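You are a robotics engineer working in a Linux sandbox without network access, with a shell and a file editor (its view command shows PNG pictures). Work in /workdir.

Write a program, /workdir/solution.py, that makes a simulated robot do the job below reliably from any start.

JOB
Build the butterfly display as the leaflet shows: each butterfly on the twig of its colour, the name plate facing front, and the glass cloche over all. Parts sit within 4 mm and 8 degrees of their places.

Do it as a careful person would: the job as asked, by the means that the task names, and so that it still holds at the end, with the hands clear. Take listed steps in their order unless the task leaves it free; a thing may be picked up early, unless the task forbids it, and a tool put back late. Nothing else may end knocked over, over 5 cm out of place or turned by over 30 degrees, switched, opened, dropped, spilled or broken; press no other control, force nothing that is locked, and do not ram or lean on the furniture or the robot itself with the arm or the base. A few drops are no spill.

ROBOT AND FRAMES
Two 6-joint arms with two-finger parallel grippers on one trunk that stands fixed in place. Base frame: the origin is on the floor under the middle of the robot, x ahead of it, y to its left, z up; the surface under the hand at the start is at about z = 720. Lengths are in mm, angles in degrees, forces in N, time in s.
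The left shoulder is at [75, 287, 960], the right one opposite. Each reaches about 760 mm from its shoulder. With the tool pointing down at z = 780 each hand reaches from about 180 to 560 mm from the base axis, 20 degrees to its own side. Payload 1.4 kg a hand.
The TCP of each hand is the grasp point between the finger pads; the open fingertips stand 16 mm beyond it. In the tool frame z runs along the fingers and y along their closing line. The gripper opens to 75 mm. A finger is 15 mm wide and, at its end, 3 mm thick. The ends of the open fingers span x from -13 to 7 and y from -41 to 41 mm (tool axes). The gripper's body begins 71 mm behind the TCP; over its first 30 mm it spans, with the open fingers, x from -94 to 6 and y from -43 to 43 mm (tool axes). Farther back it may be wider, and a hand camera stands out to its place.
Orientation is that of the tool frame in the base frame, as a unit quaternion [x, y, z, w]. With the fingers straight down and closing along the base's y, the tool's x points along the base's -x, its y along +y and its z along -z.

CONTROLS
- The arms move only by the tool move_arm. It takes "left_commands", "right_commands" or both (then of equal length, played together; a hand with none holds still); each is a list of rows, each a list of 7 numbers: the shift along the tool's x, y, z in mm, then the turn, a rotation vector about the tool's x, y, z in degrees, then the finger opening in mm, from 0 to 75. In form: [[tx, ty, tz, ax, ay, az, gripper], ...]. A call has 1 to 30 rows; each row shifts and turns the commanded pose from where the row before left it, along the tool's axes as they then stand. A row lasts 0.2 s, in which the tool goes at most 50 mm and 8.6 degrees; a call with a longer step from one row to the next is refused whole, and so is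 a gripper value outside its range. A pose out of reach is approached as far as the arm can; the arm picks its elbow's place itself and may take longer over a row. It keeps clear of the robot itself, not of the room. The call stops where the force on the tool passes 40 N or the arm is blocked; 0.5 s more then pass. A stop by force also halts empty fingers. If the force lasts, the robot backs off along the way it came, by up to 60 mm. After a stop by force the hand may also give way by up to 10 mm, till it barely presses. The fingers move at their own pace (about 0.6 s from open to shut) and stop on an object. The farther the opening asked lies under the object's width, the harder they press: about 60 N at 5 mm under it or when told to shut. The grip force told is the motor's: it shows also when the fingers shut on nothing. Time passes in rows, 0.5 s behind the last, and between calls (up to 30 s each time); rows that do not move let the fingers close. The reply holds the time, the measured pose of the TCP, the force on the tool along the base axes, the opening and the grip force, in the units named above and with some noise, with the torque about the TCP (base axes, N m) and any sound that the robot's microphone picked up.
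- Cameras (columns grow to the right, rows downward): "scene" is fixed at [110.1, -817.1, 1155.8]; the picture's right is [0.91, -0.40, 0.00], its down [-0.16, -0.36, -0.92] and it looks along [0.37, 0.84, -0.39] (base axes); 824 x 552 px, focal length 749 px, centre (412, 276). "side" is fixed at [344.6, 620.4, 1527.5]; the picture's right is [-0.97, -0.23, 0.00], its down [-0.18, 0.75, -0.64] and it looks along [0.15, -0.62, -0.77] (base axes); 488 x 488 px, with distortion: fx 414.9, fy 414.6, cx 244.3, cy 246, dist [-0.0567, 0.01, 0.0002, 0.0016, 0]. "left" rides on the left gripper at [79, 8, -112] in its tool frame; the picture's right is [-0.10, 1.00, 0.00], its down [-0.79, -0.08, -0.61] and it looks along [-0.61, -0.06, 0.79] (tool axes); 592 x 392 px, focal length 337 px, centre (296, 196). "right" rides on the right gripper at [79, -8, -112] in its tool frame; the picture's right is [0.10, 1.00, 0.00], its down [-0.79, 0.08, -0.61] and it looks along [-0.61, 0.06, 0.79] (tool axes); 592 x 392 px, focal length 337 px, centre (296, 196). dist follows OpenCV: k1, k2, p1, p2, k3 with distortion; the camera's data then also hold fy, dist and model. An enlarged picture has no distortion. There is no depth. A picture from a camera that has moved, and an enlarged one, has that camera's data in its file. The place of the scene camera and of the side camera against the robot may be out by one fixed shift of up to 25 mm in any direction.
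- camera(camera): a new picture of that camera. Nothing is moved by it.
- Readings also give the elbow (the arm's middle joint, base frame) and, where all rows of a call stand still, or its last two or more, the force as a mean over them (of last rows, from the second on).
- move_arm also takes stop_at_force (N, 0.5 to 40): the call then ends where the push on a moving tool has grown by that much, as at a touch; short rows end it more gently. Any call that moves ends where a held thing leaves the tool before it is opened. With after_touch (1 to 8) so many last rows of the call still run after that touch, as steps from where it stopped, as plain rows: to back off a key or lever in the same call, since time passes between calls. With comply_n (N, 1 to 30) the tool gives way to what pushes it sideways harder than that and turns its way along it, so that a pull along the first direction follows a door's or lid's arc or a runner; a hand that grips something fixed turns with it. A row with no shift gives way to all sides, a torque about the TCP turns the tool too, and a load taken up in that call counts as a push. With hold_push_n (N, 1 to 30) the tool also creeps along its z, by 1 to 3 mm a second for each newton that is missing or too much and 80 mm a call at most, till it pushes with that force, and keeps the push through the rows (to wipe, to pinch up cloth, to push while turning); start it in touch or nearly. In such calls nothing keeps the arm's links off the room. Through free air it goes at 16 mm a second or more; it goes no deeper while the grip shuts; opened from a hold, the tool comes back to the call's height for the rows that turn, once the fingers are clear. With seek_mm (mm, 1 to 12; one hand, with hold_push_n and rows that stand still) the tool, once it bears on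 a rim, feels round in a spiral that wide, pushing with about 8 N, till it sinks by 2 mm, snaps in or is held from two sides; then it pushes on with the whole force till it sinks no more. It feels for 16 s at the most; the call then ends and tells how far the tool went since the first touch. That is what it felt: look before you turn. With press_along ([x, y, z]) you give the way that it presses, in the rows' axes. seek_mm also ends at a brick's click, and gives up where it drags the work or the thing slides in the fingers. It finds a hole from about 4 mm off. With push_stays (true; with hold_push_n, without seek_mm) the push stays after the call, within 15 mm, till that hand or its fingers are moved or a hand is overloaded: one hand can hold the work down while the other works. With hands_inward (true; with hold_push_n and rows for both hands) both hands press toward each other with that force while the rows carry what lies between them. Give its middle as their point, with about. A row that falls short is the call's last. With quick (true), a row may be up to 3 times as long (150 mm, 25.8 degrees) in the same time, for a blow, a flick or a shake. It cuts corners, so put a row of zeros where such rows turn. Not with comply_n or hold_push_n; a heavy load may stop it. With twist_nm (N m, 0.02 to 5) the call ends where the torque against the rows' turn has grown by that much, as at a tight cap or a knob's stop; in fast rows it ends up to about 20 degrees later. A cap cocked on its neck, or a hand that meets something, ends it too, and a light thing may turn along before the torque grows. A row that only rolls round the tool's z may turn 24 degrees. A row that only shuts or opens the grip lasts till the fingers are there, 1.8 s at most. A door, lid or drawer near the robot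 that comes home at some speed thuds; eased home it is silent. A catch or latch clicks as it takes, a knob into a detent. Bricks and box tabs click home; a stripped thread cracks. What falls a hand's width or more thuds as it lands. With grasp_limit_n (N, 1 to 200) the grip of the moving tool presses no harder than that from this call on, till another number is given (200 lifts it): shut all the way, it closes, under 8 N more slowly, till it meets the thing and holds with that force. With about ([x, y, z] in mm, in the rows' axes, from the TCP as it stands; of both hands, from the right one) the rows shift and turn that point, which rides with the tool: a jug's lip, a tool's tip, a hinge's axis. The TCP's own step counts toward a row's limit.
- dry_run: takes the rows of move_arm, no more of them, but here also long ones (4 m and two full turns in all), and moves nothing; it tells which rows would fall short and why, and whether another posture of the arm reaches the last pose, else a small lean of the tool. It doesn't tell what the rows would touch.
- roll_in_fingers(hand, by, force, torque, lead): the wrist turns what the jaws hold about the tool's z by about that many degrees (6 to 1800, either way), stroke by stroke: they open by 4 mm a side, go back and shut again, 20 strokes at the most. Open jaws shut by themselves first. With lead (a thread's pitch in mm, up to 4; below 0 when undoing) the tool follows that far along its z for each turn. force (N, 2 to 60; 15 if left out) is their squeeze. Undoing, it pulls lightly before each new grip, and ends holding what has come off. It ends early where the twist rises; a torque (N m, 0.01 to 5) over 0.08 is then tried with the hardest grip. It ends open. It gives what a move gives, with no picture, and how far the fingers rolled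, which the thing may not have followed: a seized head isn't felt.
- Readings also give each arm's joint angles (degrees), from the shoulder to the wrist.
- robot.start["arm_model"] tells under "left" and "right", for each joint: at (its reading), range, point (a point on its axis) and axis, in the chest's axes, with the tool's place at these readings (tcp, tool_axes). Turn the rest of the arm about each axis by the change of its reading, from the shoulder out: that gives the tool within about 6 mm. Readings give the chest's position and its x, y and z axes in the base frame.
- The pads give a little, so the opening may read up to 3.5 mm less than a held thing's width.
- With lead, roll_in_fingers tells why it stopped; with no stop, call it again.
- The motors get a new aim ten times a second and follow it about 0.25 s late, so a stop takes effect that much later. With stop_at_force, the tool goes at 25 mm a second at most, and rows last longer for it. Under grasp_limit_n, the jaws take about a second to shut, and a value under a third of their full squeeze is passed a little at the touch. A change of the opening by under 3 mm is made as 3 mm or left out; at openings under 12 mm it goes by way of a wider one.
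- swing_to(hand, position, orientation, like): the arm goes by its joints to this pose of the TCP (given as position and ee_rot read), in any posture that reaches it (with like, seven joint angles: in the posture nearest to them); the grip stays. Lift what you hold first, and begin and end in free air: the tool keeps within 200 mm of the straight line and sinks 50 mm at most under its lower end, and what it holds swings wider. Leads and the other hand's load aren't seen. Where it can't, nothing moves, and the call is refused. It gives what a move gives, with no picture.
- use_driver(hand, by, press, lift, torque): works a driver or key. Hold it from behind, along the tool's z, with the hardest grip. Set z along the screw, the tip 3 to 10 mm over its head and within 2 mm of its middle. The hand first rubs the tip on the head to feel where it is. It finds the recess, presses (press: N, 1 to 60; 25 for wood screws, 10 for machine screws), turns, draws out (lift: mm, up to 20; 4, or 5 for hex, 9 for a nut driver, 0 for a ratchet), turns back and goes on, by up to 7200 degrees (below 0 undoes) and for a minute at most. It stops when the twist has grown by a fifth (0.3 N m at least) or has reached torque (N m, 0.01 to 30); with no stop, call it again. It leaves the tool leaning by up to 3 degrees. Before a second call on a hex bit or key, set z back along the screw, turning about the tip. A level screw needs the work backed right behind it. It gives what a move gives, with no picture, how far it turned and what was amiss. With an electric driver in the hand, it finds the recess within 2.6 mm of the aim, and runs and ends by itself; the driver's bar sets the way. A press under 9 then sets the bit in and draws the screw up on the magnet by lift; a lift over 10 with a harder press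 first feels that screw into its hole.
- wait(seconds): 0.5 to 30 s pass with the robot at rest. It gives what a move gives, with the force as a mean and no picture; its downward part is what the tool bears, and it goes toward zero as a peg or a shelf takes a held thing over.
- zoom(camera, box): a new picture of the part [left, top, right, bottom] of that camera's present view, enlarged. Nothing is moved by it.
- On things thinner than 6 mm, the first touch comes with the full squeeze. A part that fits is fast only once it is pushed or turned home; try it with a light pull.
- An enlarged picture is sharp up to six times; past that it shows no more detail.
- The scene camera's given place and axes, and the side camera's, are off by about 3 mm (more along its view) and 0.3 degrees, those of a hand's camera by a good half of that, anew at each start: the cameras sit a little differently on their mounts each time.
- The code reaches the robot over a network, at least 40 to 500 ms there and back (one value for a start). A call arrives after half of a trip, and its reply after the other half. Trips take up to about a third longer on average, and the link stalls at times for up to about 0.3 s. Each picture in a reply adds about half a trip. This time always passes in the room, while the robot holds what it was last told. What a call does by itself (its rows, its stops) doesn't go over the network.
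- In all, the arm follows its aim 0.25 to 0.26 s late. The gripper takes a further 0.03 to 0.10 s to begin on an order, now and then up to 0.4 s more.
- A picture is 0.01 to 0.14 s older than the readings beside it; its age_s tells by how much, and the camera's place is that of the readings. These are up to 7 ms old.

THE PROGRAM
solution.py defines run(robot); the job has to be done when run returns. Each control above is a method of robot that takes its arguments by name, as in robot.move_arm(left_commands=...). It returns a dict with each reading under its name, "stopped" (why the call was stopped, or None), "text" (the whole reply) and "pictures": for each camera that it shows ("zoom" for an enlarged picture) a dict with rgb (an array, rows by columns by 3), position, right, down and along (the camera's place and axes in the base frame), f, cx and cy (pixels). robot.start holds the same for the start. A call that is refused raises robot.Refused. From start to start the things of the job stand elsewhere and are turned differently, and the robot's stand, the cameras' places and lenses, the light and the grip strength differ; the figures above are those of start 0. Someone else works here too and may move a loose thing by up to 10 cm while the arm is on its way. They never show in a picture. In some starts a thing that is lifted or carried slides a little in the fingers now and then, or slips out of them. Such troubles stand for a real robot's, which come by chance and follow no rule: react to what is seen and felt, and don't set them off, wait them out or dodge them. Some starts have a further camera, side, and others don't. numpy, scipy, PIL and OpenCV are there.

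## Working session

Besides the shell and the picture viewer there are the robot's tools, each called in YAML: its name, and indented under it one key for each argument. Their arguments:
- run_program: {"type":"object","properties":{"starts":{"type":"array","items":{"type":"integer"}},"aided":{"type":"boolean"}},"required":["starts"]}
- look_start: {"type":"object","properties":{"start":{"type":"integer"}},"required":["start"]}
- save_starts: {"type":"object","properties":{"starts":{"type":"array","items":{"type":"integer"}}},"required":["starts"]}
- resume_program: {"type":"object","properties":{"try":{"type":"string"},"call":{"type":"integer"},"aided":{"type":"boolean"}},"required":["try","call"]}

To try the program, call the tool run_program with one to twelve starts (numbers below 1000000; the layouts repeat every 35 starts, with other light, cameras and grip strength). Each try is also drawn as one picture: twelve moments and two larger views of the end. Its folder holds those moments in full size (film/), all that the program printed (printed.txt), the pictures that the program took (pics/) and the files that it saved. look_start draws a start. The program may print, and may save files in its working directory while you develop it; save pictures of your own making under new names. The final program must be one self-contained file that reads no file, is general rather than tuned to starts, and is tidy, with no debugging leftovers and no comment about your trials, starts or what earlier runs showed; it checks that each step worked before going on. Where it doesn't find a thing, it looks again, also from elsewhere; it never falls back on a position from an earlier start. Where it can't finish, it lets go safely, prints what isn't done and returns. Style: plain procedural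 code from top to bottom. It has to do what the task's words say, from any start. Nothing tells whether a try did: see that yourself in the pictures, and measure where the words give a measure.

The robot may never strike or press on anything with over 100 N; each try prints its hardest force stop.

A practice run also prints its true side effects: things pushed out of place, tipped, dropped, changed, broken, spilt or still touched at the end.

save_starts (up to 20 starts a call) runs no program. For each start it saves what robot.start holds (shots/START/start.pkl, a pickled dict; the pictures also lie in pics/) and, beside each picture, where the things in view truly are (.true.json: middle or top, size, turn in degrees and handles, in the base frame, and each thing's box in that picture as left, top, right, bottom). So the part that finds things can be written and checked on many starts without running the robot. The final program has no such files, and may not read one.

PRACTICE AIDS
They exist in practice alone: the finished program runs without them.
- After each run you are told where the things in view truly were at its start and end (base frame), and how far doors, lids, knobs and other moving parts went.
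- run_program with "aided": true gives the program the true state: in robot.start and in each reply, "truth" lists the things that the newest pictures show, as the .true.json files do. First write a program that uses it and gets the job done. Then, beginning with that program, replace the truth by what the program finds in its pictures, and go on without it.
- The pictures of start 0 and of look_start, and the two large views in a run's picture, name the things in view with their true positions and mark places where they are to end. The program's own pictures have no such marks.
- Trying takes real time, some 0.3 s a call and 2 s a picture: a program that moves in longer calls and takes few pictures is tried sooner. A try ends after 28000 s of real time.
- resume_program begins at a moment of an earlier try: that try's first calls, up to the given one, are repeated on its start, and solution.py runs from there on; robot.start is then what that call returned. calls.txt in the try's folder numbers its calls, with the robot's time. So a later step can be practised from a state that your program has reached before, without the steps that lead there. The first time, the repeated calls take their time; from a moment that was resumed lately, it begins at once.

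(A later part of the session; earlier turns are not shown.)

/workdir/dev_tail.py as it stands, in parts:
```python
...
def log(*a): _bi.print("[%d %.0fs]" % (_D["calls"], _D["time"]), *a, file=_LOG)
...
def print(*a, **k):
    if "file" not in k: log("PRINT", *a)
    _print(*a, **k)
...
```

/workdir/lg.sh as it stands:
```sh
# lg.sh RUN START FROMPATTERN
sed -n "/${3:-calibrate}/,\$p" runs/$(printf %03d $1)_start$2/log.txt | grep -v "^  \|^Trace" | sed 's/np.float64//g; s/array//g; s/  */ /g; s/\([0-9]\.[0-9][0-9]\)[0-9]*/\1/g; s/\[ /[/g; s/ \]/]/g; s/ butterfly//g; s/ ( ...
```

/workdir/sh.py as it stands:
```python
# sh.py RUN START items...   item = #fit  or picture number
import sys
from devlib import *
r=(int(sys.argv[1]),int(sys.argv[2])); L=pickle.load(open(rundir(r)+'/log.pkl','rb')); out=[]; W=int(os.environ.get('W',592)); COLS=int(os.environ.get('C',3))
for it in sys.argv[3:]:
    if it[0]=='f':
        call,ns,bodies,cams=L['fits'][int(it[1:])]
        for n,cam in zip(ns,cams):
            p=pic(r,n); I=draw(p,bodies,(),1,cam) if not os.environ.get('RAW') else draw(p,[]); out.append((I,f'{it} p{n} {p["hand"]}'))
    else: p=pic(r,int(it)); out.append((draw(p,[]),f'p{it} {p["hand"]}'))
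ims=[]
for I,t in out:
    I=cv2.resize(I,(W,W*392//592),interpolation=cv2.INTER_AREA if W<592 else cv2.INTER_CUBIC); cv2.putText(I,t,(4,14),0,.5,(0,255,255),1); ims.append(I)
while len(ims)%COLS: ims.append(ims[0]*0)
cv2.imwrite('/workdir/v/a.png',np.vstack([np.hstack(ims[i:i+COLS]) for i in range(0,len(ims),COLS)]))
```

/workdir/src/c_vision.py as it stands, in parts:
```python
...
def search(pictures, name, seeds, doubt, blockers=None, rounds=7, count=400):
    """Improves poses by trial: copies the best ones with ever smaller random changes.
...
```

```bash
cd /workdir && python3 sh.py 20 0 f179 f151 f153; W=150 ./lg.sh 20 0 "1079 1432s. =====" | grep -v "locate$\|put$" | sed 's/^\[\([0-9]*\) [0-9]*s\]/\1/' | sed -n '/^1133/,$p' | grep -v "^1133 match" | head -48
```

```text
1133 follow_base [0. 0. 0. 0. 0. 0.] fit [-0.2 0.1 0. -0. -0. -0.2] s0.90
1133 registered #425 [1126, 1128, 1131, 1133] base s0.91 yaw 0.0 [0.1 -0.4 -0.] [0.5 -0.2 -0.7] [0.3 0. -0.3] [1.1 -0.1 -0.6]
1133 is_seated snail True [-1.2 0.6 -0.5 0.7 7.7 -28.1]
1133 registered #427 [1126, 1128, 1131, 1133] base s0.93 yaw 0.0 [0.1 -0.4 -0.] [0.5 -0.2 -0.7] [0.3 0. -0.3] [1.1 -0.1 -0.6]
1133 is_seated toadstool True [-1.1 -0.3 -0.9 0.2 2.3 40.5]
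1133 registered #429 [1126, 1128, 1131, 1133] base s0.92 yaw 0.0 [0.1 -0.4 -0.] [0.5 -0.2 -0.7] [0.3 0. -0.3] [1.1 -0.1 -0.6]
1133 is_seated name plate True [0.4 -0.1 -1.3 0.2 -0.6 0.1]
1133 registered #431 [1126, 1128, 1131, 1133] lower branch s0.85 yaw 0.4 [1. -0.7 -0.1] [1.1 -0.2 -0.4] [1. 0.2 0.] [0.9 -0. 0.2]
1133 is_seated blue True [1.9 -0.2 0.1 2.8 -0.6 2.4]
1133 registered #433 [1126, 1128, 1131, 1133] lower branch s0.85 yaw 0.4 [1. -0.7 -0.1] [1.1 -0.2 -0.4] [1. 0.2 0.1] [1. -0.1 0.]
1133 is_seated white False [2.4 -0.7 -0.6 -0.2 0.8 -5.4]
1133 registered #435 [1126, 1128, 1131, 1133] lower branch s0.85 yaw 0.4 [1. -0.7 -0.1] [1.1 -0.2 -0.4] [0.9 0.2 0.1] [1.1 -0.1 0.]
1133 is_seated green True [-0.5 -0.2 0.2 -3. -1.1 -1.]
1133 registered #437 [1126, 1128, 1131, 1133] lower branch s0.85 yaw 0.4 [1. -0.7 -0.1] [1.1 -0.2 -0.3] [0.9 0.2 0.1] [1.1 -0.1 -0.]
1133 is_seated orange True [0.4 -0.2 0. -3.9 -0.9 3.7]
1133 registered #439 [1126, 1128, 1131, 1133] base s0.92 yaw 0.0 [0.1 -0.4 -0.] [0.5 -0.2 -0.7] [0.3 0. -0.3] [1.1 -0.1 -0.6]
1133 is_seated fir cone False [3.3 -0.9 -2.2 -1.9 -3.9 -14.1]
1133 registered #441 [1126, 1128, 1131, 1133] upper branch s0.85 yaw 1.0 [-0.4 0. 0.1] [-0.6 0. 0.1] [-0.4 0.4 0.4] [-0.8 0.7 0.4]
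1133 is_seated pink True [-1.3 0.1 0.4 0.9 -0.9 0.3]
1133 registered #443 [1126, 1128, 1131, 1133] upper branch s0.84 yaw 1.0 [-0.4 0. 0.1] [-0.5 0. 0.] [-0.4 0.4 0.4] [-0.9 0.8 0.5]
1133 is_seated yellow True [0.5 -0.1 0. -2.5 -2.1 -2.]
1133 registered #445 [1126, 1128, 1131, 1133] upper branch s0.85 yaw 1.0 [-0.4 0. 0.1] [-0.5 -0. 0.] [-0.3 0.4 0.4] [-0.9 0.8 0.5]
1133 is_seated purple True [0.3 0.1 -0.1 3.5 0.1 -1.9]
1133 registered #447 [1126, 1128, 1131, 1133] upper branch s0.85 yaw 1.0 [-0.4 0. 0.1] [-0.4 -0. 0.] [-0.4 0.4 0.5] [-0.9 0.8 0.5]
1133 is_seated teal True [-0.2 -0.5 0.1 1.4 -2.7 -2.1]
1133 registered #449 [1126, 1128, 1131, 1133] upper branch s0.85 yaw 1.0 [-0.4 0. 0.1] [-0.5 0. 0.1] [-0.4 0.4 0.5] [-0.9 0.8 0.5]
1133 is_seated red True [0.4 0.2 0.1 3.1 -0.4 -1.8]
1133 review
1133 ===== fir cone
1139 registered #451 [1135, 1137, 1139] base s0.90 yaw 0.0 [0. 0.4 -0.] [0.3 -0.5 0.1] [0.5 -0.7 0.2]
1139 match #452 [1135, 1137, 1139] fir cone [-32.2 -42.5 -9.5 0.1 -1.3 -13.1] d[-1.5 1.4 0.7 2.3 2.4 1.] r0.86 s0.86
1139 is_seated fir cone True [1.8 0.5 -1.5 0.1 -1.3 -13.1]
1139 ===== white
1143 registered #453 [1141, 1143] lower branch s0.82 yaw 0.2 [-0.5 0.1 0.6] [0.7 -0.3 0.6]
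1143 match #454 [1141, 1143] white [45.6 24.9 21.2 -0.1 2.8 -6.] d[-1.3 -0.2 0.4 0.2 1.9 -1.1] r0.74 s0.87
1143 is_seated white False [1. -0.7 -0.3 -0.1 2.8 -6.3]
1143 plan white merit -22 left [0 1 20] y90 p-40
1149 match #455 [1149] white [44.7 24.9 21.3 -0. 3.1 -2.5] d[-0.9 -0. 0.1 0.2 0.3 3.6] r0.44 s0.87
1151 match #456 [1151] white [45. 25.2 21.6 -0.1 3.1 -1.9] d[0.2 0.4 0.2 -0.1 -0. 0.6] r0.48 s0.87
1158 take width 10.6
1164 registered #457 [1163, 1164] lower branch s0.80 yaw 1.0 [0.2 -0.7 0.9] [0.7 -0.1 1.7]
1164 match #458 [1163, 1164] white [45.5 23.6 47.3 -1.2 -0.1 -2.5] d[0. -0.8 0.9 -1. 0.3 -0.] r0.43 s0.76
1164 match #459 [1163, 1164] white [45.6 23.3 47.4 -1.7 -0.2 -2.5] d[0. -1.1 1. -1.5 0.2 -0.] r0.43 s0.75
1164 match #460 [1163, 1164] white [45.5 23. 47.4 -2.1 -0.2 -2.6] d[0. -1.4 1.1 -1.9 0.2 -0.1] r0.43 s0.75
1164 match #461 [1163, 1164] white [45.5 23. 47.5 -2.2 -0.2 -2.6] d[0. -1.5 1.1 -2. 0.2 -0.1] r0.43 s0.75
1164 match #462 [1163, 1164] white [45.5 23. 47.5 -2.2 -0.2 -2.6] d[0. -1.5 1.1 -2. 0.2 -0.1] r0.43 s0.75
1164 observe off [1.4 -2.5 25.8 -1.2 -0.1 -0.5] drift [0.5 -0.3 0.5]
1167 registered #463 [1166, 1167] lower branch s0.78 yaw 1.0 [0.2 -0.8 0.2] [0.3 0.5 1.8]
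```

View /workdir/v/a.png

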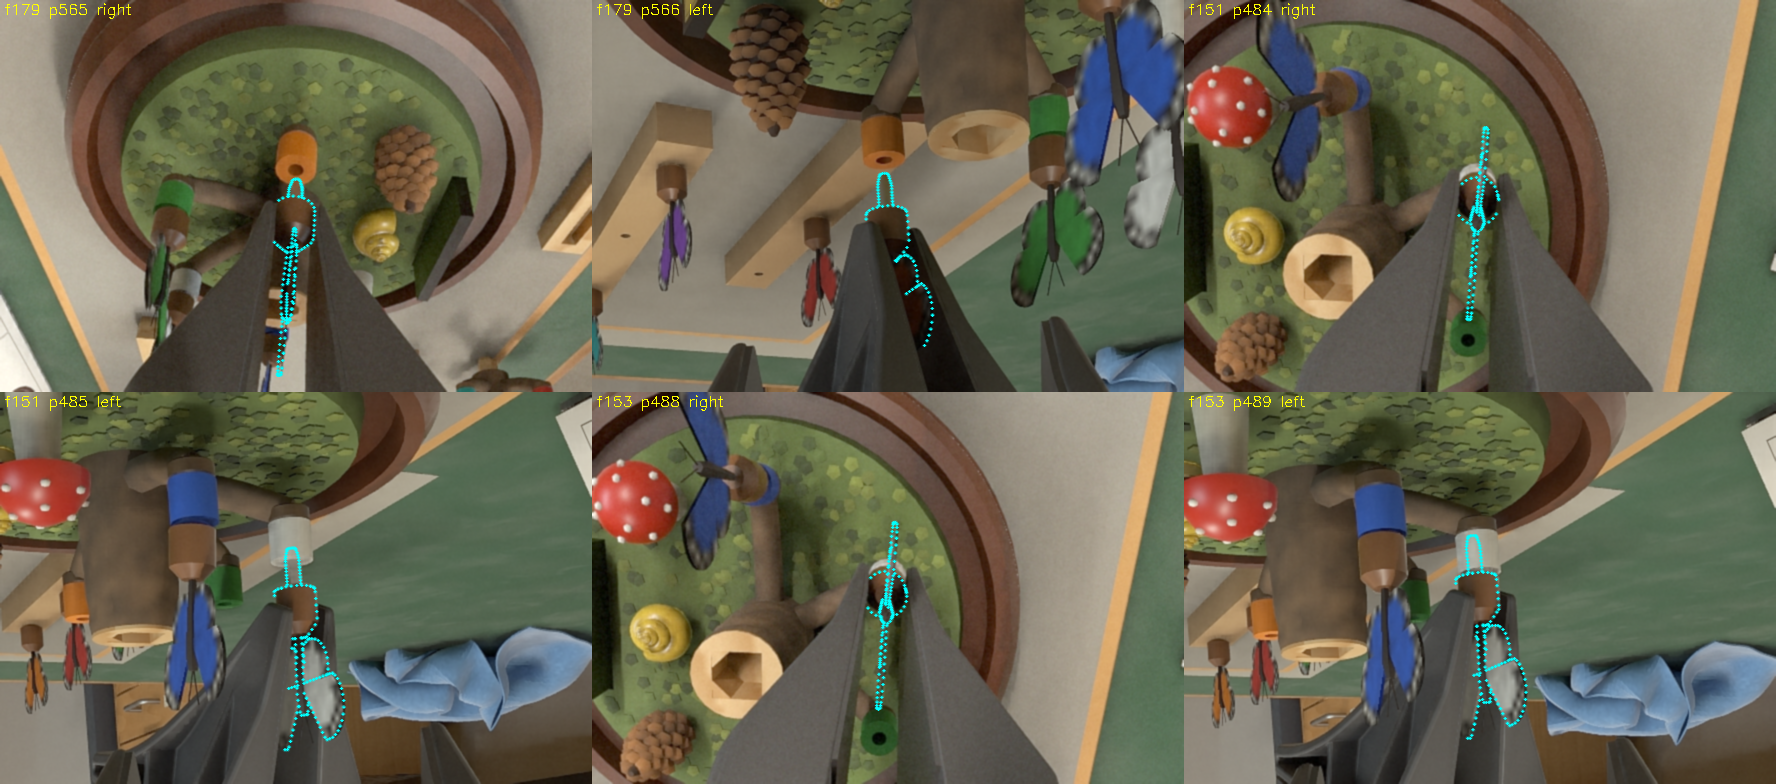

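```bash
cd /workdir && cat > lg2.sh <<'EOF'
# lg2.sh RUN START FROMCALL TOCALL : terse log without match lines (M=1 keeps them)
W=${W:-150} ./lg.sh $1 $2 | sed 's/^\[\([0-9]*\) [0-9]*s\]/\1/' | awk -v a=$3 -v b=$4 '$1>=a && $1<=b' | grep -v "locate $\|locate$\|put $\|put$\|put TROUBLE\|sink TROUBLE\|observe TROUBLE\|take TROUBLE" | { if [ -z "$M" ]; then grep -v " match #" | sed 's/registered \(#[0-9]*\) \[[^]]*\] \(.* yaw [-0-9.]*\).*/\1 \2/; s/ drift.*//; s/observe //'; else cat; fi; }
EOF
chmod +x lg2.sh; ./lg2.sh 20 7 610 862 | grep -v "862 " | tr '\n' ';' | sed 's/upper branch/ub/g; s/lower branch/lb/g'; echo; echo; M=1 ./lg2.sh 20 18 700 793
```

```text
611 #196 lb s0.81 yaw -1.2;611 off [-0.5 0.9 18.3 -0.3 0.2 -0.];618 #198 lb s0.82 yaw -1.3;618 off [1. -0.6 9.4 -0.6 -0.9 -0.1];621 #200 lb s0.83 yaw -1.1;621 off [0.5 -0.2 -0.3 0.4 -0.1 0.8];621 sink [0.8 0.4 -0.];626 #202 lb s0.79 yaw -1.0;626 is_seated ub True [0.4 -0.4 -0.2 0.1 0.3 0.7];626 ===== pink;630 is_seated pink False [-118.5 -264.6 -106.5 0. 0.3 0.3];630 plan pink merit -0 right [0 0 18] y90 p0;640 take width 10.6;646 #207 ub s0.86 yaw -0.5;646 off [-2.7 -0.9 25.7 -1.3 -0.8 -0.3];652 #209 ub s0.87 yaw -0.5;652 off [-0.3 -1.3 13.9 0.2 -0.2 0.];660 #211 ub s0.88 yaw -0.4;660 off [-0.1 0.7 7.2 0.7 0.7 -0.1];663 #213 ub s0.86 yaw 0.8;663 off [-0.6 -0.3 1. 0.9 0.8 -1.4];663 sink [-0.3 0.3 -0.1];668 #215 ub s0.83 yaw 0.7;668 is_seated pink True [-0.4 0. 1.1 0.9 -0. -2.2];668 ===== yellow;672 is_seated yellow False [-75.9 -407.6 -106.2 0.2 -0.2 0.];672 plan yellow merit -1 right [0 0 18] y-79 p0;686 take width 10.4;691 #220 ub s0.83 yaw 0.7;691 off [0.6 1.4 25.4 -0.2 -1.3 -0.6];696 #222 ub s0.84 yaw 0.7;696 off [-0.5 1.4 16.1 -0.2 0.1 0.2];699 #224 ub s0.84 yaw 0.8;699 off [0.3 0.2 16.6 -0.3 0.2 0.2];704 #226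 ub s0.84 yaw 0.8;704 off [0. -0.4 7.3 -0.1 0.1 0.1];707 #228 ub s0.81 yaw 1.0;707 off [-0.1 -0.6 -0.3 1.3 1.6 -0.8];707 sink [-0.8 0.6 -1.6];712 #230 ub s0.86 yaw 1.1;712 is_seated yellow True [0.4 -0.8 0.5 -1.8 -0.1 -2.];712 ===== purple;716 is_seated purple False [-27.5 -184.7 -126.6 -0.2 0. -1.6];716 plan purple merit -0 right [0 0 18] y-90 p0;727 take width 10.6;733 #235 ub s0.88 yaw 0.8;733 off [1.5 1.3 25.6 -0.5 -1.3 0.4];736 #237 ub s0.87 yaw 0.8;736 off [0.4 -0.3 16.5 0. 0.5 0.3];741 #239 ub s0.85 yaw 0.8;741 off [-0.5 -1.1 6.6 -0.8 0.5 0.4];744 #241 ub s0.87 yaw 0.8;744 off [0.3 0.1 0.6 -0.3 -0.1 -0.7];744 sink [0.6 0.4 0.2];749 #243 ub s0.85 yaw 0.9;749 is_seated purple True [0.4 -0.5 0.9 -1. 0.2 -0.4];749 ===== teal;753 is_seated teal False [-50.4 -300.5 -106.6 -0.2 0. -1.4];753 plan teal merit -0 right [0 0 18] y-90 p0;767 take width 10.6;773 #248 ub s0.85 yaw 0.8;773 off [0.6 0. 26.9 -0.9 -0.6 -0.5];778 #250 ub s0.85 yaw 0.8;778 off [0.8 0.4 15.7 0.5 0.3 -0.1];784 #252 ub s0.81 yaw 1.3;784 off [-0.5 -0.8 5.2 0.1 -0.3 -0.6];787 #254 ub s0.85 yaw 0.5;787 off [-0.5 -0.8 -0.1 -0.3 0.1 -0.7];787 sink [-0.1 -1.2 0.3];792 #256 ub s0.85 yaw 0.5;792 is_seated teal True [-0.5 -0.9 -0. -4. 1.3 -1.2];792 ===== red;796 is_seated red False [75.3 -185.4 -106.7 -0. 0.5 -0.6];796 plan red merit -1 right [0 0 19] y-90 p-5;810 take width 10.6;815 #261 ub s0.79 yaw 0.9;815 off [-1.3 0.5 24. -2. -0.8 -0.5];818 #263 ub s0.81 yaw 0.9;818 off [-0.2 -0.8 17. 0.4 0. 0.2];826 #265 ub s0.42 yaw -2.4;826 off [2.2 -1.2 6.3 -0. 1.1 3.5];827 PRINT red: it does not go in; trying again;829 plan red merit -4 right [0 0 17] y-90 p-7;834 #267 ub s0.80 yaw -0.5;834 off [-1.9 1.1 26.2 -2.1 0. -2.3];840 #269 ub s0.79 yaw -0.4;840 off [-0.3 -0.3 14.6 -0.8 -0.1 -0.4];844 #271 ub s0.80 yaw -0.8;844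 off [-0.1 -0.5 6.3 0.6 -0.3 0.5];847 #273 ub s0.78 yaw -0.8;847 off [0.1 -0.2 -0.2 1.6 0.1 0.4];847 sink [0.5 -0.4 0.];852 #275 ub s0.78 yaw -0.8;852 is_seated red True [-0. -0.2 -0. 3.1 -0.4 -0.8];

702 registered #227 [701, 702] lower branch s0.83 yaw 0.5 [-0.2 0.6 1.2] [1.5 0. 0.3]
702 match #228 [701, 702] blue [3.9 52.6 29.5 -0.1 0.3 0.5] d[-0.8 -0.3 0.5 0.1 0.6 0.] r0.63 s0.67
702 observe off [0.3 0.6 8. -0.1 0.3 0.] drift [-0.7 0.4 1.4]
705 registered #229 [704, 705] lower branch s0.83 yaw 0.3 [0.2 0.3 1.2] [1.3 0.1 0.4]
705 match #230 [704, 705] blue [4.9 51. 20.9 -1. -0.2 0.5] d[-0.4 -1.1 -0.1 -0.8 0. -0.1] r0.64 s0.70
705 observe off [1.2 -1. -0.6 -1. -0.2 0.2] drift [-0.2 0.2 1.2]
705 sink [1. -0.3 -0.2]
710 registered #231 [709, 710] lower branch s0.82 yaw 0.3 [1.6 -0.3 0.3] [2.1 -1.4 0.8]
710 match #232 [709, 710] blue [4.3 51.9 21.1 2.1 -0.1 2.8] d[0.5 -0.1 -0.4 2.1 -0. 2.5] r0.72 s0.71
710 is_seated blue True [0.6 -0.1 -0.4 2.1 -0.1 2.5]
710 ===== white
714 match #233 [712, 714] white [-91.6 -306.2 -31.9 -0.2 -0.1 0.2] d[-0.2 1.6 0.1 0.4 0.4 0.] r0.83 s0.83
714 is_seated white False [-137.9 -331.1 -53.4 -0.2 -0.1 -0.1]
714 plan white merit -31 right [0 -1 20] y79 p40
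716 match #234 [716] white [-96.3 -304.9 -33.5 0.3 0.3 0.6] d[-4.7 1.3 -1.6 0.6 0.4 0.3] r0.77 s0.84
719 match #235 [719] white [-95.9 -304.4 -35.2 0.9 0. -1.1] d[0.5 0.5 -1.7 0.5 -0.3 -1.7] r0.49 s0.80
726 take width 10.3
732 registered #236 [731, 732] lower branch s0.46 yaw -0.0 [0.3 -0.5 0.1] [1.1 -0.4 0.5]
732 match #237 [731, 732] white [41.7 30.1 45.9 -0.7 -2.7 0.4] d[-2.3 3.4 -0.2 -0.6 -0.7 0.] r0.29 s0.70
732 match #238 [731, 732] white [40.9 26.3 45.9 -23.8 0.8 0.5] d[-3.1 -0.5 -0.2 -23.8 2.8 -0.2] r0.50 s0.56
732 observe off [-3.3 0.9 24.5 -23.8 2.8 1.] drift [-0.3 -0.1 0.4]
732 PRINT white: it has turned in the fingers; trying again
733 plan white merit -13 right [1 -8 17] y79 p64
738 registered #239 [737, 738] lower branch s0.74 yaw -0.1 [-1.4 0.7 1.3] [1. -0.1 0.3]
738 match #240 [737, 738] white [38.3 29.5 46.3 2.7 4.3 2.9] d[-3.7 3.6 -0.4 2.8 4.7 -0.] r0.48 s0.44
738 match #241 [737, 738] white [42.7 26.1 46.8 0.9 -0.9 3.] d[0.7 0.3 0.1 1.1 -0.6 -0.] r0.44 s0.47
738 match #242 [737, 738] white [37.1 18.9 47.6 -23.5 9.5 3.3] d[-4.9 -7. 0.9 -23.5 9.2 0.3] r0.45 s0.35
738 match #243 [737, 738] white [42.6 26.1 46.8 0.9 -0.8 2.9] d[0.7 0.3 0.1 1.2 -0.5 -0.] r0.44 s0.47
738 match #244 [737, 738] white [42.6 26.1 46.8 0.9 -0.8 2.9] d[0.7 0.3 0.1 1.2 -0.5 -0.] r0.44 s0.47
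738 observe off [-6.2 4.4 24.8 2.8 4.2 0.] drift [-2. 0.8 1.6]
744 registered #245 [743, 744] lower branch s0.72 yaw -0.0 [0.2 -0.4 0.7] [0.9 -0.3 0.2]
744 match #246 [743, 744] white [46.5 21.3 37.5 -1.6 0.7 3.] d[-0.3 -2.7 0.7 -1.6 0.3 0.] r0.48 s0.45
744 observe off [1.5 -4.2 16. -1.6 0.7 0.1] drift [-0.4 -0.2 1.1]
750 registered #247 [749, 750] lower branch s0.75 yaw -0.0 [2.1 -1.2 0.9] [0.8 -0.4 0.3]
750 match #248 [749, 750] white [46.2 20.6 39.5 -4. 0.8 2.6] d[-0.7 -4.3 0.6 -3.9 1.2 -0.] r0.47 s0.42
750 match #249 [749, 750] white [46.2 25. 39.9 -14. 3.3 2.5] d[-0.7 0.1 1. -14. 3.4 -0.1] r0.48 s0.39
750 match #250 [749, 750] white [46.2 24.6 40.1 -15.9 3.2 2.3] d[-0.7 -0.3 1.1 -15.9 3.3 -0.4] r0.48 s0.37
750 match #251 [749, 750] white [44. 24. 40.9 -19.8 9.8 1.9] d[-2.9 -0.9 1.9 -19.9 9.8 -0.8] r0.52 s0.41
750 match #252 [749, 750] white [46.8 25. 39. 1. -0.6 2.6] d[-0. 0. 0.1 1.1 -0.1 -0.1] r0.43 s0.37
750 observe off [1.2 -4.9 18. -3.9 0.9 -0.3] drift [1.3 -0.8 1.3]
756 registered #253 [755, 756] lower branch s0.73 yaw 0.1 [2.3 -2.3 1.5] [0.3 -0.4 0.4]
756 match #254 [755, 756] white [45.4 23.6 38.1 -2.8 2.3 3.4] d[-0.3 -0.6 -0.1 -2.9 2.5 -0.] r0.50 s0.47
756 observe off [0.6 -1.9 16.6 -2.7 2.4 0.3] drift [2.4 -1.6 1.1]
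762 registered #255 [761, 762] lower branch s0.74 yaw 0.0 [4. -1.6 2.1] [1. -0.5 0.2]
762 match #256 [761, 762] white [46.3 25.2 41. 2.1 1.5 3.] d[-0. -0. 0.1 2.2 1. -0.] r0.45 s0.45
762 match #257 [761, 762] white [46.3 25.2 41. 2.1 1.5 3.] d[-0. -0. 0.1 2.3 1.1 -0.] r0.46 s0.45
762 match #258 [761, 762] white [46.3 25.2 41. 2.2 1.6 3.] d[-0. -0. 0.1 2.3 1.1 -0.] r0.46 s0.45
762 match #259 [761, 762] white [46.3 25.1 41. 2.2 1.6 3.1] d[-0. -0. 0.1 2.3 1.2 0.] r0.45 s0.44
762 match #260 [761, 762] white [46.3 25.1 41. 2.2 1.6 3.1] d[-0. -0. 0.1 2.3 1.2 0.] r0.45 s0.44
762 observe off [1.6 -0.4 19.5 2.1 1.4 0.] drift [3.1 -1.1 2.5]
778 registered #261 [777, 778] lower branch s0.72 yaw -0.1 [3.9 -2.5 2.4] [-0.1 0. 0.1]
778 match #262 [777, 778] white [45. 26.1 30. 1.8 3.1 2.9] d[-1.6 1.7 0.2 1.4 4. 0.] r0.45 s0.45
778 match #263 [777, 778] white [44.4 23.5 31. -13.2 5.2 2.9] d[-2.2 -0.8 1.3 -13.6 5.7 -0.] r0.45 s0.43
778 match #264 [777, 778] white [44.6 23.5 31.7 -15.8 5.2 2.7] d[-1.9 -0.8 1.9 -16.2 5.7 -0.3] r0.44 s0.40
778 match #265 [777, 778] white [45.9 24.3 29.8 0.1 1. 2.8] d[-0.7 -0.1 0. -0.3 1.9 -0.1] r0.44 s0.47
778 match #266 [777, 778] white [45.9 24.3 29.8 0.1 1. 2.8] d[-0.7 -0.1 0. -0.3 1.9 -0.1] r0.44 s0.47
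778 observe off [0.3 0.7 8.5 1.9 3.1 -0.1] drift [3.6 -2.6 2.7]
783 registered #267 [782, 783] lower branch NONE
783 PRINT white: the lower branch is not seen where it was; trying again
785 plan TROUBLE no grip reaches both the part and its seat
785 PRINT white: no grip reaches both the part and its seat; trying again
786 plan TROUBLE no grip reaches both the part and its seat
786 PRINT white: no grip reaches both the part and its seat; trying again
786 plan TROUBLE no grip reaches both the part and its seat
786 PRINT white: no grip reaches both the part and its seat; trying again
786 plan TROUBLE no grip reaches both the part and its seat
786 PRINT white: no grip reaches both the part and its seat; trying again
786 plan TROUBLE no grip reaches both the part and its seat
786 PRINT white: no grip reaches both the part and its seat; trying again
793 set_down
793 ===== white
```

```bash
cd /workdir && C=4 W=480 python3 sh.py 20 18 731 732 f237 777 778 f262 782 783 f267
```

```text
(no output)
```

View /workdir/v/a.png

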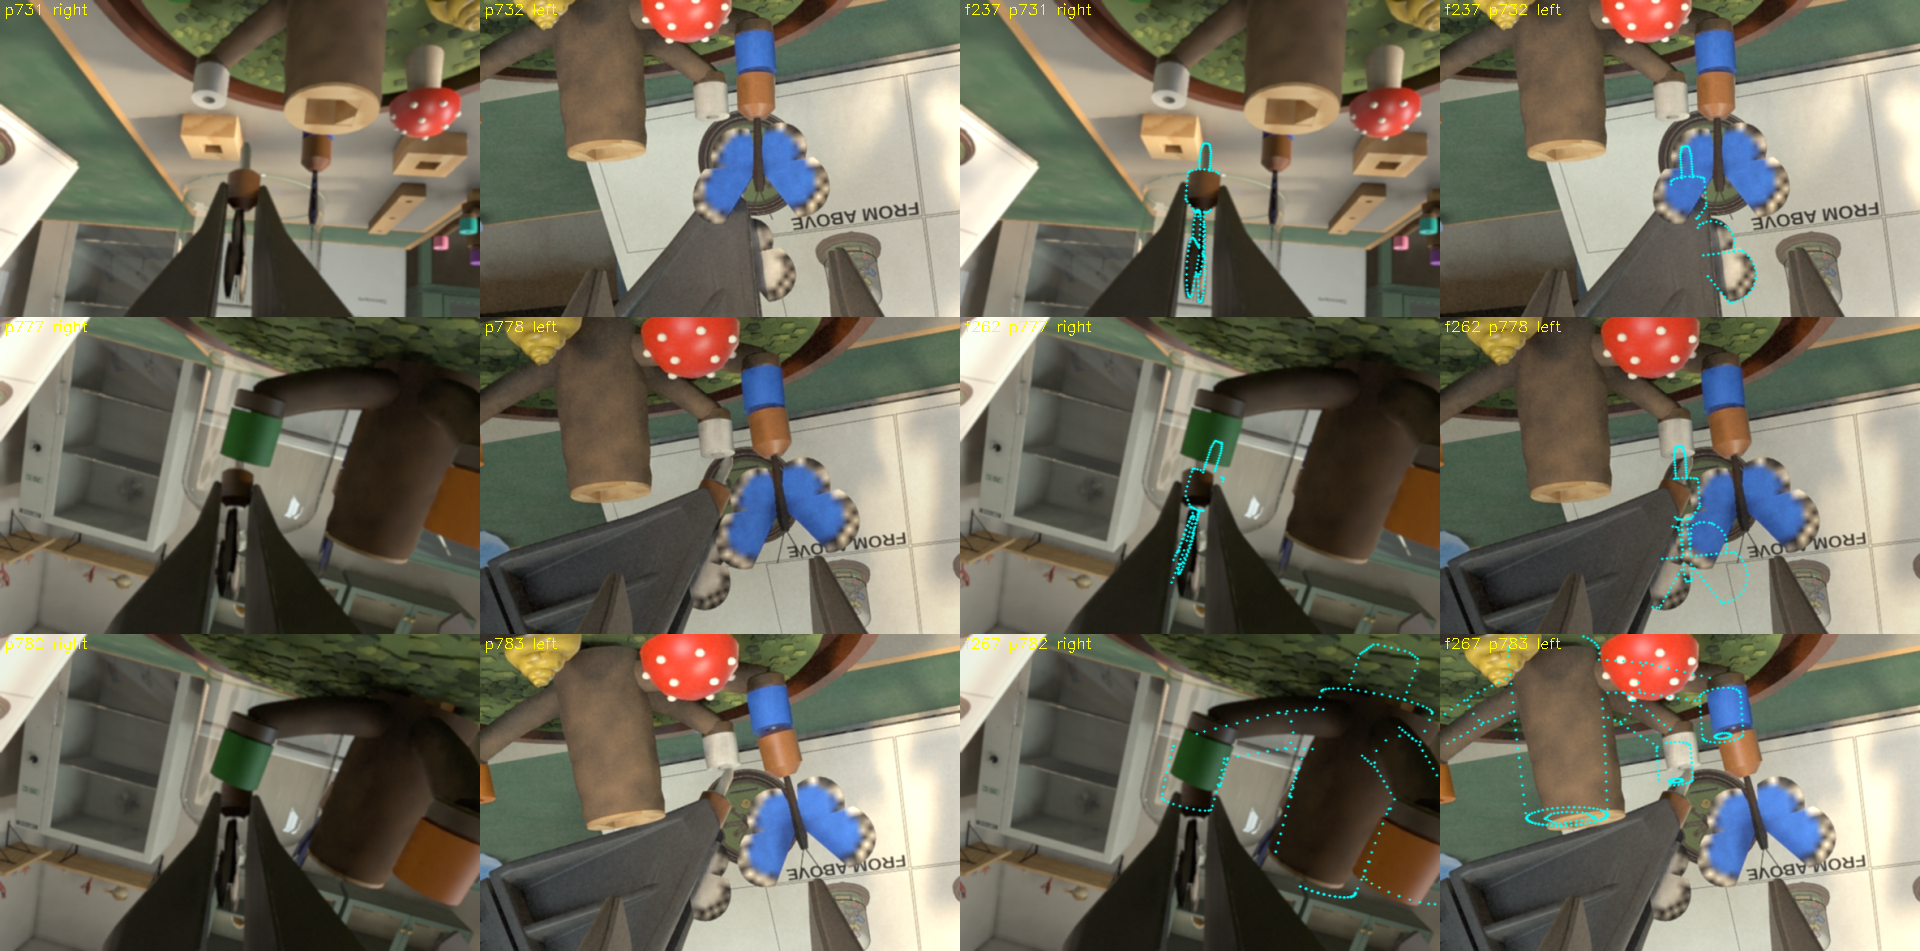

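```bash
cd /workdir && cat > weak.py <<'EOF'
import re,sys,glob,collections,numpy as np
S=collections.defaultdict(list); H=collections.defaultdict(list)
for d in sorted(glob.glob(f'/workdir/runs/{int(sys.argv[1]):03d}_start*')):
    L=open(d+'/log.txt').read().split('\n'); out=[]
    for i,l in enumerate(L):
        if ' registered ' in l:
            j=i+1
            while ' match ' in L[j]: j+=1
            if ' observe ' in L[j]:
                m=re.search(r'#(\d+) \[.*?\] (\w+).* s([\d.]+) yaw',l)
                if m:
                    H[m[2]].append(float(m[3]))
                    if float(m[3])<.6 and m[2]!='tray' and 'cloche' not in L[i+1]: out.append(f'H#{m[1]} {m[2]} {m[3]}')
                m=re.search(r'\[(\d+) .*#(\d+) \[.*?\] ([a-z ]+) \[.* r([\d.]+) s([\d.]+)',L[i+1])
                if m:
                    S[m[3].split()[-1]].append(float(m[5]))
                    if float(m[5])<.58: out.append(f'{m[1]}#{m[2]} {m[3][:5]} {m[5]}')
    print(d[-8:],'; '.join(out))
for k,v in list(S.items())+list(H.items()): print(k,len(v),np.percentile(v,[5,25,50,90]).round(2))
EOF
python3 weak.py 20; M=1 ./lg2.sh 20 15 77 187 | cut -c1-130 | head -50; ./lg2.sh 20 15 240 262;  M=1 ./lg2.sh 20 15 352 358 | grep -v registered
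```

```text
0_start0 301#90 name  0.55; 320#96 name  0.56; 606#215 orang 0.57; 623#227 orang 0.56; 631#233 orang 0.35; 637#239 orang 0.36; 643#245 orang 0.35; 648#251 orang 0.38; 652#257 orang 0.37; 666#263 orang 0.43; 675#269 orang 0.50; H#344 upper 0.34
_start15 577#167 orang 0.51; 594#185 orang 0.54; 690#235 fir c 0.54; 733#251 fir c 0.55; 779#267 fir c 0.55
_start18 103#5 fir c 0.56; 109#7 fir c 0.47; 114#13 fir c 0.45; 119#15 fir c 0.49; 123#17 fir c 0.56; 129#19 fir c 0.30; 138#25 fir c 0.51; 144#27 fir c 0.46; 152#29 fir c 0.41; 157#35 fir c 0.49; 165#37 fir c 0.47; 169#39 fir c 0.47; 173#45 fir c 0.43; 175#51 fir c 0.44; 187#53 fir c 0.39; 190#59 fir c 0.33; 262#82 fir c 0.52; 285#90 fir c 0.52; H#236 lower 0.46; 738#240 white 0.44; 744#246 white 0.45; 750#248 white 0.42; 756#254 white 0.47; 762#256 white 0.45; 778#262 white 0.45; H#308 lower 0.44; 1075#309 green 0.47; H#314 lower 0.48; 1080#315 green 0.54; H#320 lower 0.53; 1086#321 green 0.31; H#326 lower 0.57; 1092#327 green 0.40; H#329 lower 0.51; 1099#330 green 0.47; 1106#332 green 0.39; 1109#338 green 0.37; 1114#344 green 0.43; 1118#350 green 0.37; 1124#356 green 0.42; 1135#362 green 0.43; 1144#368 green 0.53; 1151#374 green 0.31; 1155#380 green 0.35; 1159#386 green 0.35; 1163#392 green 0.39; 1172#398 green 0.45
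0_start2 184#31 toads 0.40; 190#33 toads 0.48; 194#35 toads 0.42; 198#37 toads 0.49; 201#39 toads 0.46; 206#41 toads 0.53; H#158 lower 0.58; 1117#398 cloch 0.55; 1127#404 cloch 0.53; 1135#410 cloch 0.52; 1194#426 cloch 0.47; 1202#432 cloch 0.45; 1210#438 cloch 0.57; 1218#444 cloch 0.57; 1228#450 cloch 0.50; 1238#456 cloch 0.57; 1259#464 cloch 0.55; 1285#470 cloch 0.26; 1301#482 cloch 0.55; 1313#488 cloch 0.55; 1336#492 cloch 0.47; 1365#502 cloch 0.56; 1373#504 cloch 0.52; 1407#516 cloch 0.55
0_start7 H#265 upper 0.42; 902#309 cloch 0.53; 982#329 cloch 0.47; 1007#347 cloch 0.56; 1019#349 cloch 0.56; 1121#371 cloch 0.53
cone 90 [0.43 0.58 0.66 0.79]
snail 39 [0.63 0.7  0.77 0.82]
toadstool 29 [0.44 0.69 0.73 0.81]
plate 30 [0.61 0.77 0.8  0.85]
branch 54 [0.67 0.72 0.78 0.85]
butterfly 238 [0.39 0.66 0.76 0.85]
cloche 66 [0.47 0.56 0.61 0.76]
base 258 [0.53 0.71 0.83 0.97]
lower 136 [0.68 0.8  0.83 0.88]
tray 63 [0.28 0.32 0.49 0.67]
upper 89 [0.75 0.79 0.82 0.86]
77 guesses lower branch [0.74 0.23 0.21 0.19 0.17] (([-54., 206., -12.]), 'tilt 35')
77 guesses upper branch [0.84 0.84 0.15 0.14 0.11] (([-159., 204., -1.]), 'tilt 1')
77 guesses name plate [0.77] (([-139., -0., -18.]), 'tilt 1')
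77 guesses green [0.72 0.11 0.1 0.09 0.09] (([56., -141., -4.]), 'tilt 1')
77 guesses white [0.81 0.47 0.43 0.42 0.42] (([-95., -306., -3.]), 'tilt 0')
77 guesses orange [0.58 0.57 0.46 0.42 0.41 0.33 0.33 0.32 0.3 0.25 0.22 0.12 0.09 0.09 0.09] (([55., -291., -4.]), 'tilt 1')
77 guesses blue [0.71 0.1 0.1 0.09 0.09] (([-20., -261., -3.]), 'tilt 1')
77 guesses purple [0.75 0.12 0.09 0.08 0.08] (([-19., -186., -4.]), 'tilt 1')
77 guesses teal [0.72 0.12 0.12 0.1 0.09] (([-19., -336., -3.]), 'tilt 1')
77 guesses pink [0.87 0.13 0.11 0.1 0.09] (([-94., -231., -3.]), 'tilt 1')
77 guesses red [0.61 0.61 0.61 0.61 0.45 0.37 0.36 0.36 0.26 0.12 0.1 0.09 0.09] (([55., -216., -3.]), 'tilt 3')
77 guesses yellow [0.69 0.13 0.12 0.1 0.08] (([-95., -381., -3.]), 'tilt 1')
77 guesses toadstool [0.78 0.78 0.52 0.32] (([-149., 390., -17.]), 'tilt 1')
77 guesses snail [0.86 0.68 0.67 0.6 0.58] (([-135., 311., -20.]), 'tilt 3')
77 guesses fir cone [0.86 0.86 0.85 0.76 0.75] (([-51., 332., -28.]), 'tilt 94')
77 ===== fir cone
83 match #1 [79, 81, 83] fir cone [-74.6 325.5 -26.3 -10.8 90.3 12.3] d[-2.6 -1.6 -0.2 5. -2.5 1.6] r0.90 s0.90
83 is_seated fir cone False [-40.6 368.5 -18.3 -10.8 90.3 12.3]
83 plan fir cone merit -68 left [2 0 18] y-10 p130 STOP [-124. 124. -26. 31. 86. -31.]
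85 match #2 [85] fir cone [-74.2 325.5 -26.5 -11.6 89.7 11.8] d[0.4 -0. -0.2 -0.7 -0.6 0.2] r0.84 s0.86
87 match #3 [87] fir cone [-73.9 326.1 -26.6 -11.8 90.3 11.4] d[0.2 0.6 -0.1 -0.5 0.5 -0.1] r0.83 s0.87
92 take width 19.4
97 registered #4 [96, 97] tray s0.54 yaw 0.0 [1.7 -0.4 -0.6] [3.3 6.5 -2.6]
97 match #5 [96, 97] fir cone [-124.9 128.2 -13.5 36.5 81.7 -29.7] d[-3.9 3. 1.3 2.8 -4.7 -2.8] r0.77 s0.76
97 observe off [-12.1 2.3 -3.3 2.7 -1.9 5.3] drift [3. 0.9 -1.1]
101 registered #6 [100, 101] tray s0.56 yaw 0.0 [2.5 2. -0.9] [3.4 5.5 -2.6]
101 match #7 [100, 101] fir cone [-123.6 123.6 -20.6 31.3 85.9 -31.3] d[1.3 -1.3 -0.7 0.1 0.1 -0.1] r0.64 s0.65
101 observe off [-5. -0.4 0.6 0. -0.1 0.] drift [2.3 1.8 -0.1]
105 ===== fir cone
112 match #8 [108, 110, 112] fir cone [-130.1 117.5 -26.9 32.3 86.3 -29.6] d[-6.3 -6.8 -1.3 1.7 -0.3 0.5] r0.90 s0.89
112 is_seated fir cone False [-96.1 160.5 -18.9 32.3 86.3 -29.6]
112 plan fir cone merit -20 right [3 0 23] y-180 p-90 STOP [-77. -126. -26. 104. 38. -104.]
116 match #9 [116] fir cone [-130.8 118. -27.9 32.2 85.9 -29.4] d[-0.6 0.5 -1. -0.1 -0.4 0.1] r0.84 s0.84
118 match #10 [118] fir cone [-131.2 118.6 -28.3 33.1 86.4 -28.7] d[-0.4 0.7 -0.4 1.1 0.1 -0.1] r0.88 s0.89
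125 take width 19.4
130 registered #11 [129, 130] tray s0.71 yaw 0.0 [-0.2 1.1 0.] [0.7 -1.5 0.2]
130 match #12 [129, 130] fir cone [-76.9 -125.2 -12. 102.2 33.8 -102.4] d[-1.3 -0.8 1.4 -4. -0.9 0.4] r0.86 s0.88
130 observe off [-13.6 -0.9 -0.4 -0.6 -1.5 3.9] drift [0.2 0.9 0.2]
134 registered #13 [133, 134] tray s0.65 yaw 0.0 [-0.5 1.6 0.3] [1.1 0.1 -0.6]
134 match #14 [133, 134] fir cone [-75.9 -126.6 -21.9 104.4 37.5 -104.1] d[0.9 -0. -0.8 0.1 -0.5 -0.] r0.83 s0.83
134 observe off [-3.7 0.8 -0.3 0.3 0.1 0.2] drift [-0.2 1.3 0.7]
140 ===== fir cone
147 match #15 [143, 145, 147] fir cone [-80.8 -121.5 -27.3 104. 39.8 -104.7] d[-4.1 4.7 -1.7 1.3 0.9 0.3] r0.87 s0.88
147 is_seated fir cone False [-46.8 -78.5 -19.3 104. 39.8 -104.7]
147 plan fir cone merit -13 right [2 0 21] y-180 p-40
149 match #16 [149] fir cone [-81. -121.6 -24.7 105.4 41.8 -103.6] d[-0.2 -0.1 2.6 1.9 -0.7 0.5] r0.85 s0.81
152 match #17 [152] fir cone [-81.2 -121.8 -24.9 105.4 42. -103.3] d[-0.2 -0.1 -0.2 0.1 -0.2 0.2] r0.76 s0.64
159 take width 19.3
164 registered #18 [163, 164] base s0.85 yaw 0.0 [0.6 1.1 -0.4] [1.3 -0.7 1.4]
164 match #19 [163, 164] fir cone [-32.2 -44.1 9.9 -1.3 -2.4 -70.4] d[0.8 -1.1 -1.3 -2.1 -1. -0.1] r0.85 s0.80
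246 #45 base s0.92 yaw 0.0
246 off [0.3 -0.1 4.7 -2.3 0.3 -0.]
249 #47 base s0.96 yaw 0.0
249 off [0.3 1. -0. 2. -1.3 -0.3]
249 sink [-0.2 0.1 -0.4]
254 #49 base s0.95 yaw 0.0
254 is_seated snail True [0.1 -0. -0.9 1.4 0.8 41.5]
254 ===== toadstool
255 ! left None ['heard: thud']
260 guesses toadstool [0.87 0.54 0.53 0.4 0.31] (([-139., 365., -27.]), 'tilt 76')
260 is_seated toadstool False [-112.1 340.8 -24.1 48.1 62.8 -52.7]
260 plan toadstool merit -26 left [3 0 32] y10 p70
352 follow_base [0. 0. 0. 0. 0. 0.] fit [-0.9 -0.1 0. -0. -0. -0.2] s0.87
352 match #82 [345, 347, 350, 352] fir cone [-31.5 -44.2 -8.3 0.8 -5.7 -69.7] d[1.8 0.2 -0.2 1.6 -4.3 -0.2] r0.76 s0.75
352 is_seated fir cone False [2.5 -1.2 -0.3 0.8 -5.7 -69.7]
352 match #84 [345, 347, 350, 352] snail [-34.3 0.2 -8.2 2.2 3.2 41.6] d[-0.3 0.3 0.6 -0.1 2.4 0.2] r0.77 s0.89
352 is_seated snail True [-0.3 0.2 -0.2 2.2 3.2 41.6]
352 match #86 [345, 347, 350, 352] toadstool [-36.1 43.1 -8.9 -4.9 2.4 -119.7] d[-2.1 -0.8 -0.4 -1.1 4. -0.1] r0.81 s0.83
352 is_seated toadstool True [-2.1 0.1 -0.9 -4.9 2.4 -119.7]
352 match #88 [345, 347, 350, 352] name plate [-60.2 -0.1 -9.4 0.2 1.7 0.3] d[-0.5 0.1 -1. 0.1 2.8 0.4] r0.71 s0.96
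352 is_seated name plate True [-0.6 -0.1 -1.4 0.2 1.7 0.3]
352 review
352 ===== fir cone
358 match #90 [354, 356, 358] fir cone [-32.3 -43.6 -9.4 0.2 -2.4 -68.2] d[-0.7 0.5 -1.1 1.2 2.9 1.5] r0.85 s0.87
358 is_seated fir cone True [1.7 -0.6 -1.4 0.2 -2.4 -68.2]
358 ===== lower branch
```

```bash
cd /workdir && C=4 W=480 python3 sh.py 20 18 f7 f17 f19 f27 f37 f82; cp v/a.png v/b.png; ./lg2.sh 20 18 95 225 | grep -v "#" | tr '\n' ';'; echo;  ./lg2.sh 20 15 617 798 | grep -v "#" | tr '\n' ';'; C=4 W=480 python3 sh.py 20 15 f235 f251 f267 f231
```

```text
96 take width 19.3;97 PRINT fir cone: there is no clear way for the left arm; trying again;97 plan fir cone merit 1 left [2 -2 21] y-50 p40;97 PRINT fir cone: there is no clear way for the left arm; trying again;97 plan fir cone merit 1 left [2 -2 21] y-50 p40;103 off [-2.3 -0.4 21.7 1.8 -1.5 -0.5];109 off [0.6 1.7 11. -2. -1.2 -2.2];114 off [-0.7 0.1 13.7 -0. 0.4 -1.6];119 off [-0. 0.9 11.2 -0.6 0.2 -2.8];123 off [0.3 -0. 12.8 -1.2 0.1 -0.1];129 off [-1.5 -1.5 6.5 3.1 2.9 -14.3];130 PRINT fir cone: it does not go in; trying again;132 plan fir cone merit -1 left [3 -4 20] y-43 p37;138 off [-0.5 -1. 20.9 3.4 2.6 -3.];144 off [0.2 -0.6 13.6 1.1 0.4 -5.1];152 off [0.4 -0.5 3.1 -0.3 1.8 -5.];157 off [0.3 -0.2 5.5 2. 1.3 -3.];158 PRINT fir cone: it does not go in; trying again;160 plan fir cone merit 0 left [4 -2 21] y-35 p42;165 off [-0.3 0.1 21.4 0.7 0. 0.2];169 off [-0.1 0.5 10.7 -1.1 -0.6 4.2];173 off [-0.3 -0.9 13.1 -0.5 -1.2 0.1];175 off [-0.3 -1. 13.1 -1.8 -2. -0.];187 off [-0.6 0.4 3.8 3.9 0.5 0.4];190 off [8.1 -9.1 -1.8 -7.2 -3.6 3.];191 PRINT fir cone: it does not go in; trying again;193 plan fir cone merit -16 left [4 -3 20] y-39 p38 STOP [-107. 111. -36. 0. 0. -0.];198 off [-0.9 1.1 11.5 2.2 2.1 -0.8];204 off [-0.9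 1.5 4. 0.9 1.6 3.2];208 off [-1.1 0.9 4.4 0.9 0.2 1.];212 off [0.2 -0.8 4.8 -1.5 -1.5 1.8];215 off [-1.1 1.9 4.6 -0.8 0.6 0.3];225 ===== fir cone;
617 follow_base [0. 0. 0. 0. 0. 0.] fit [-0.6 -0.4 0. 0. -0. -0.1] s0.78;617 is_seated snail True [-0.9 0.3 0.3 2.9 4.7 42.9];617 is_seated toadstool True [-0.6 0.4 -1.1 -1.5 1.5 -120.3];617 is_seated name plate True [-1. -0.4 -1.3 -0.3 1.8 -0.3];617 is_seated fir cone False [1.6 -2.5 -1.4 -1.3 -4.1 -67.5];617 is_seated blue True [0.9 -0.5 0.1 2.8 -2.4 -0.3];617 is_seated white True [1. -0.1 0.1 2.4 1.7 0.4];617 is_seated green True [-0.2 0. -0.4 -2.2 0.5 2.1];617 is_seated orange True [0.3 0.6 -0.3 0.2 0.3 0.9];617 review;617 ===== fir cone;623 is_seated fir cone False [2.3 0.8 -1.7 2.2 -1.4 -69.7];623 plan fir cone merit 2 right [0 0 20] y-160 p0;636 take width 19.6;641 off [0.8 0.2 22.6 2.2 -0.3 -0.4];647 off [0.2 -0.9 9.3 0.8 -3.2 -0.1];653 off [0.3 -0.3 13.4 -0.6 2.5 0.9];658 off [0.4 1. 12.8 -1.5 -0.9 1.5];662 off [-1.7 -0.2 9.8 1.6 -1.1 -0.4];677 off [-0.1 2.8 6.1 1.6 -0.4 0.1];678 PRINT fir cone: it does not go in; trying again;680 plan fir cone merit -2 right [1 0 19] y-162 p4;686 off [-0.5 3.2 23.9 2.8 -1. -0.];690 off [1.1 0.1 12.8 -2.5 -0.2 -0.3];694 off [1.5 -0.5 11. 1.7 1.8 1.1];698 off [-2.5 -0.1 12.6 -1.7 1.5 -0.1];703 off [-0.2 0.6 13.4 1.8 0.5 -2.];713 off [1.2 1.6 8.2 -2.8 -1.6 4.5];714 PRINT fir cone: it does not go in; trying again;716 plan fir cone merit -3 right [1 0 17] y-161 p2;721 off [-0.5 -0.8 20. -1.9 -1.3 -0.4];726 off [-0.9 -0. 9.6 0.3 -1.9 -0.2];729 off [0.6 -0. 11.9 0.4 -0.7 0.5];733 off [0.5 4.4 8. 1. -2.2 3.4];734 PRINT fir cone: it does not go in; trying again;736 plan fir cone merit -4 right [1 -1 19] y-160 p5;742 off [1.1 -0. 22.4 1. -0. -1.2];746 off [-1. 0.8 12.6 0.5 1.8 -0.];749 off [-0.2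 0.7 13.4 1.3 0.1 -0.];754 off [4.4 -1. 3.8 -6.7 -1.9 5.2];755 PRINT fir cone: it does not go in; trying again;757 plan fir cone merit -7 right [1 0 17] y-159 p4;762 off [-1.6 -1.1 17.4 -2.2 -1.4 0.7];767 off [1. -0.5 14.1 -2.6 1.1 3.1];771 off [1.4 -0.2 13.2 -0.9 1.4 1.];779 off [-2.1 -0.1 5.7 -3.7 -1. -3.1];780 PRINT fir cone: it does not go in; trying again;782 plan fir cone merit -17 right [0 -1 17] y-164 p1 STOP [-93. -140. -36. -0. -0. 71.];788 off [1.3 -1. 11.4 -2.2 -0.3 0.4];792 off [-0.1 -1. 4.9 0.2 1. -3.1];798 ABORT;798 PRINT calls 798 robot time 1023 real 1262 cpu 141 rss 434;
```

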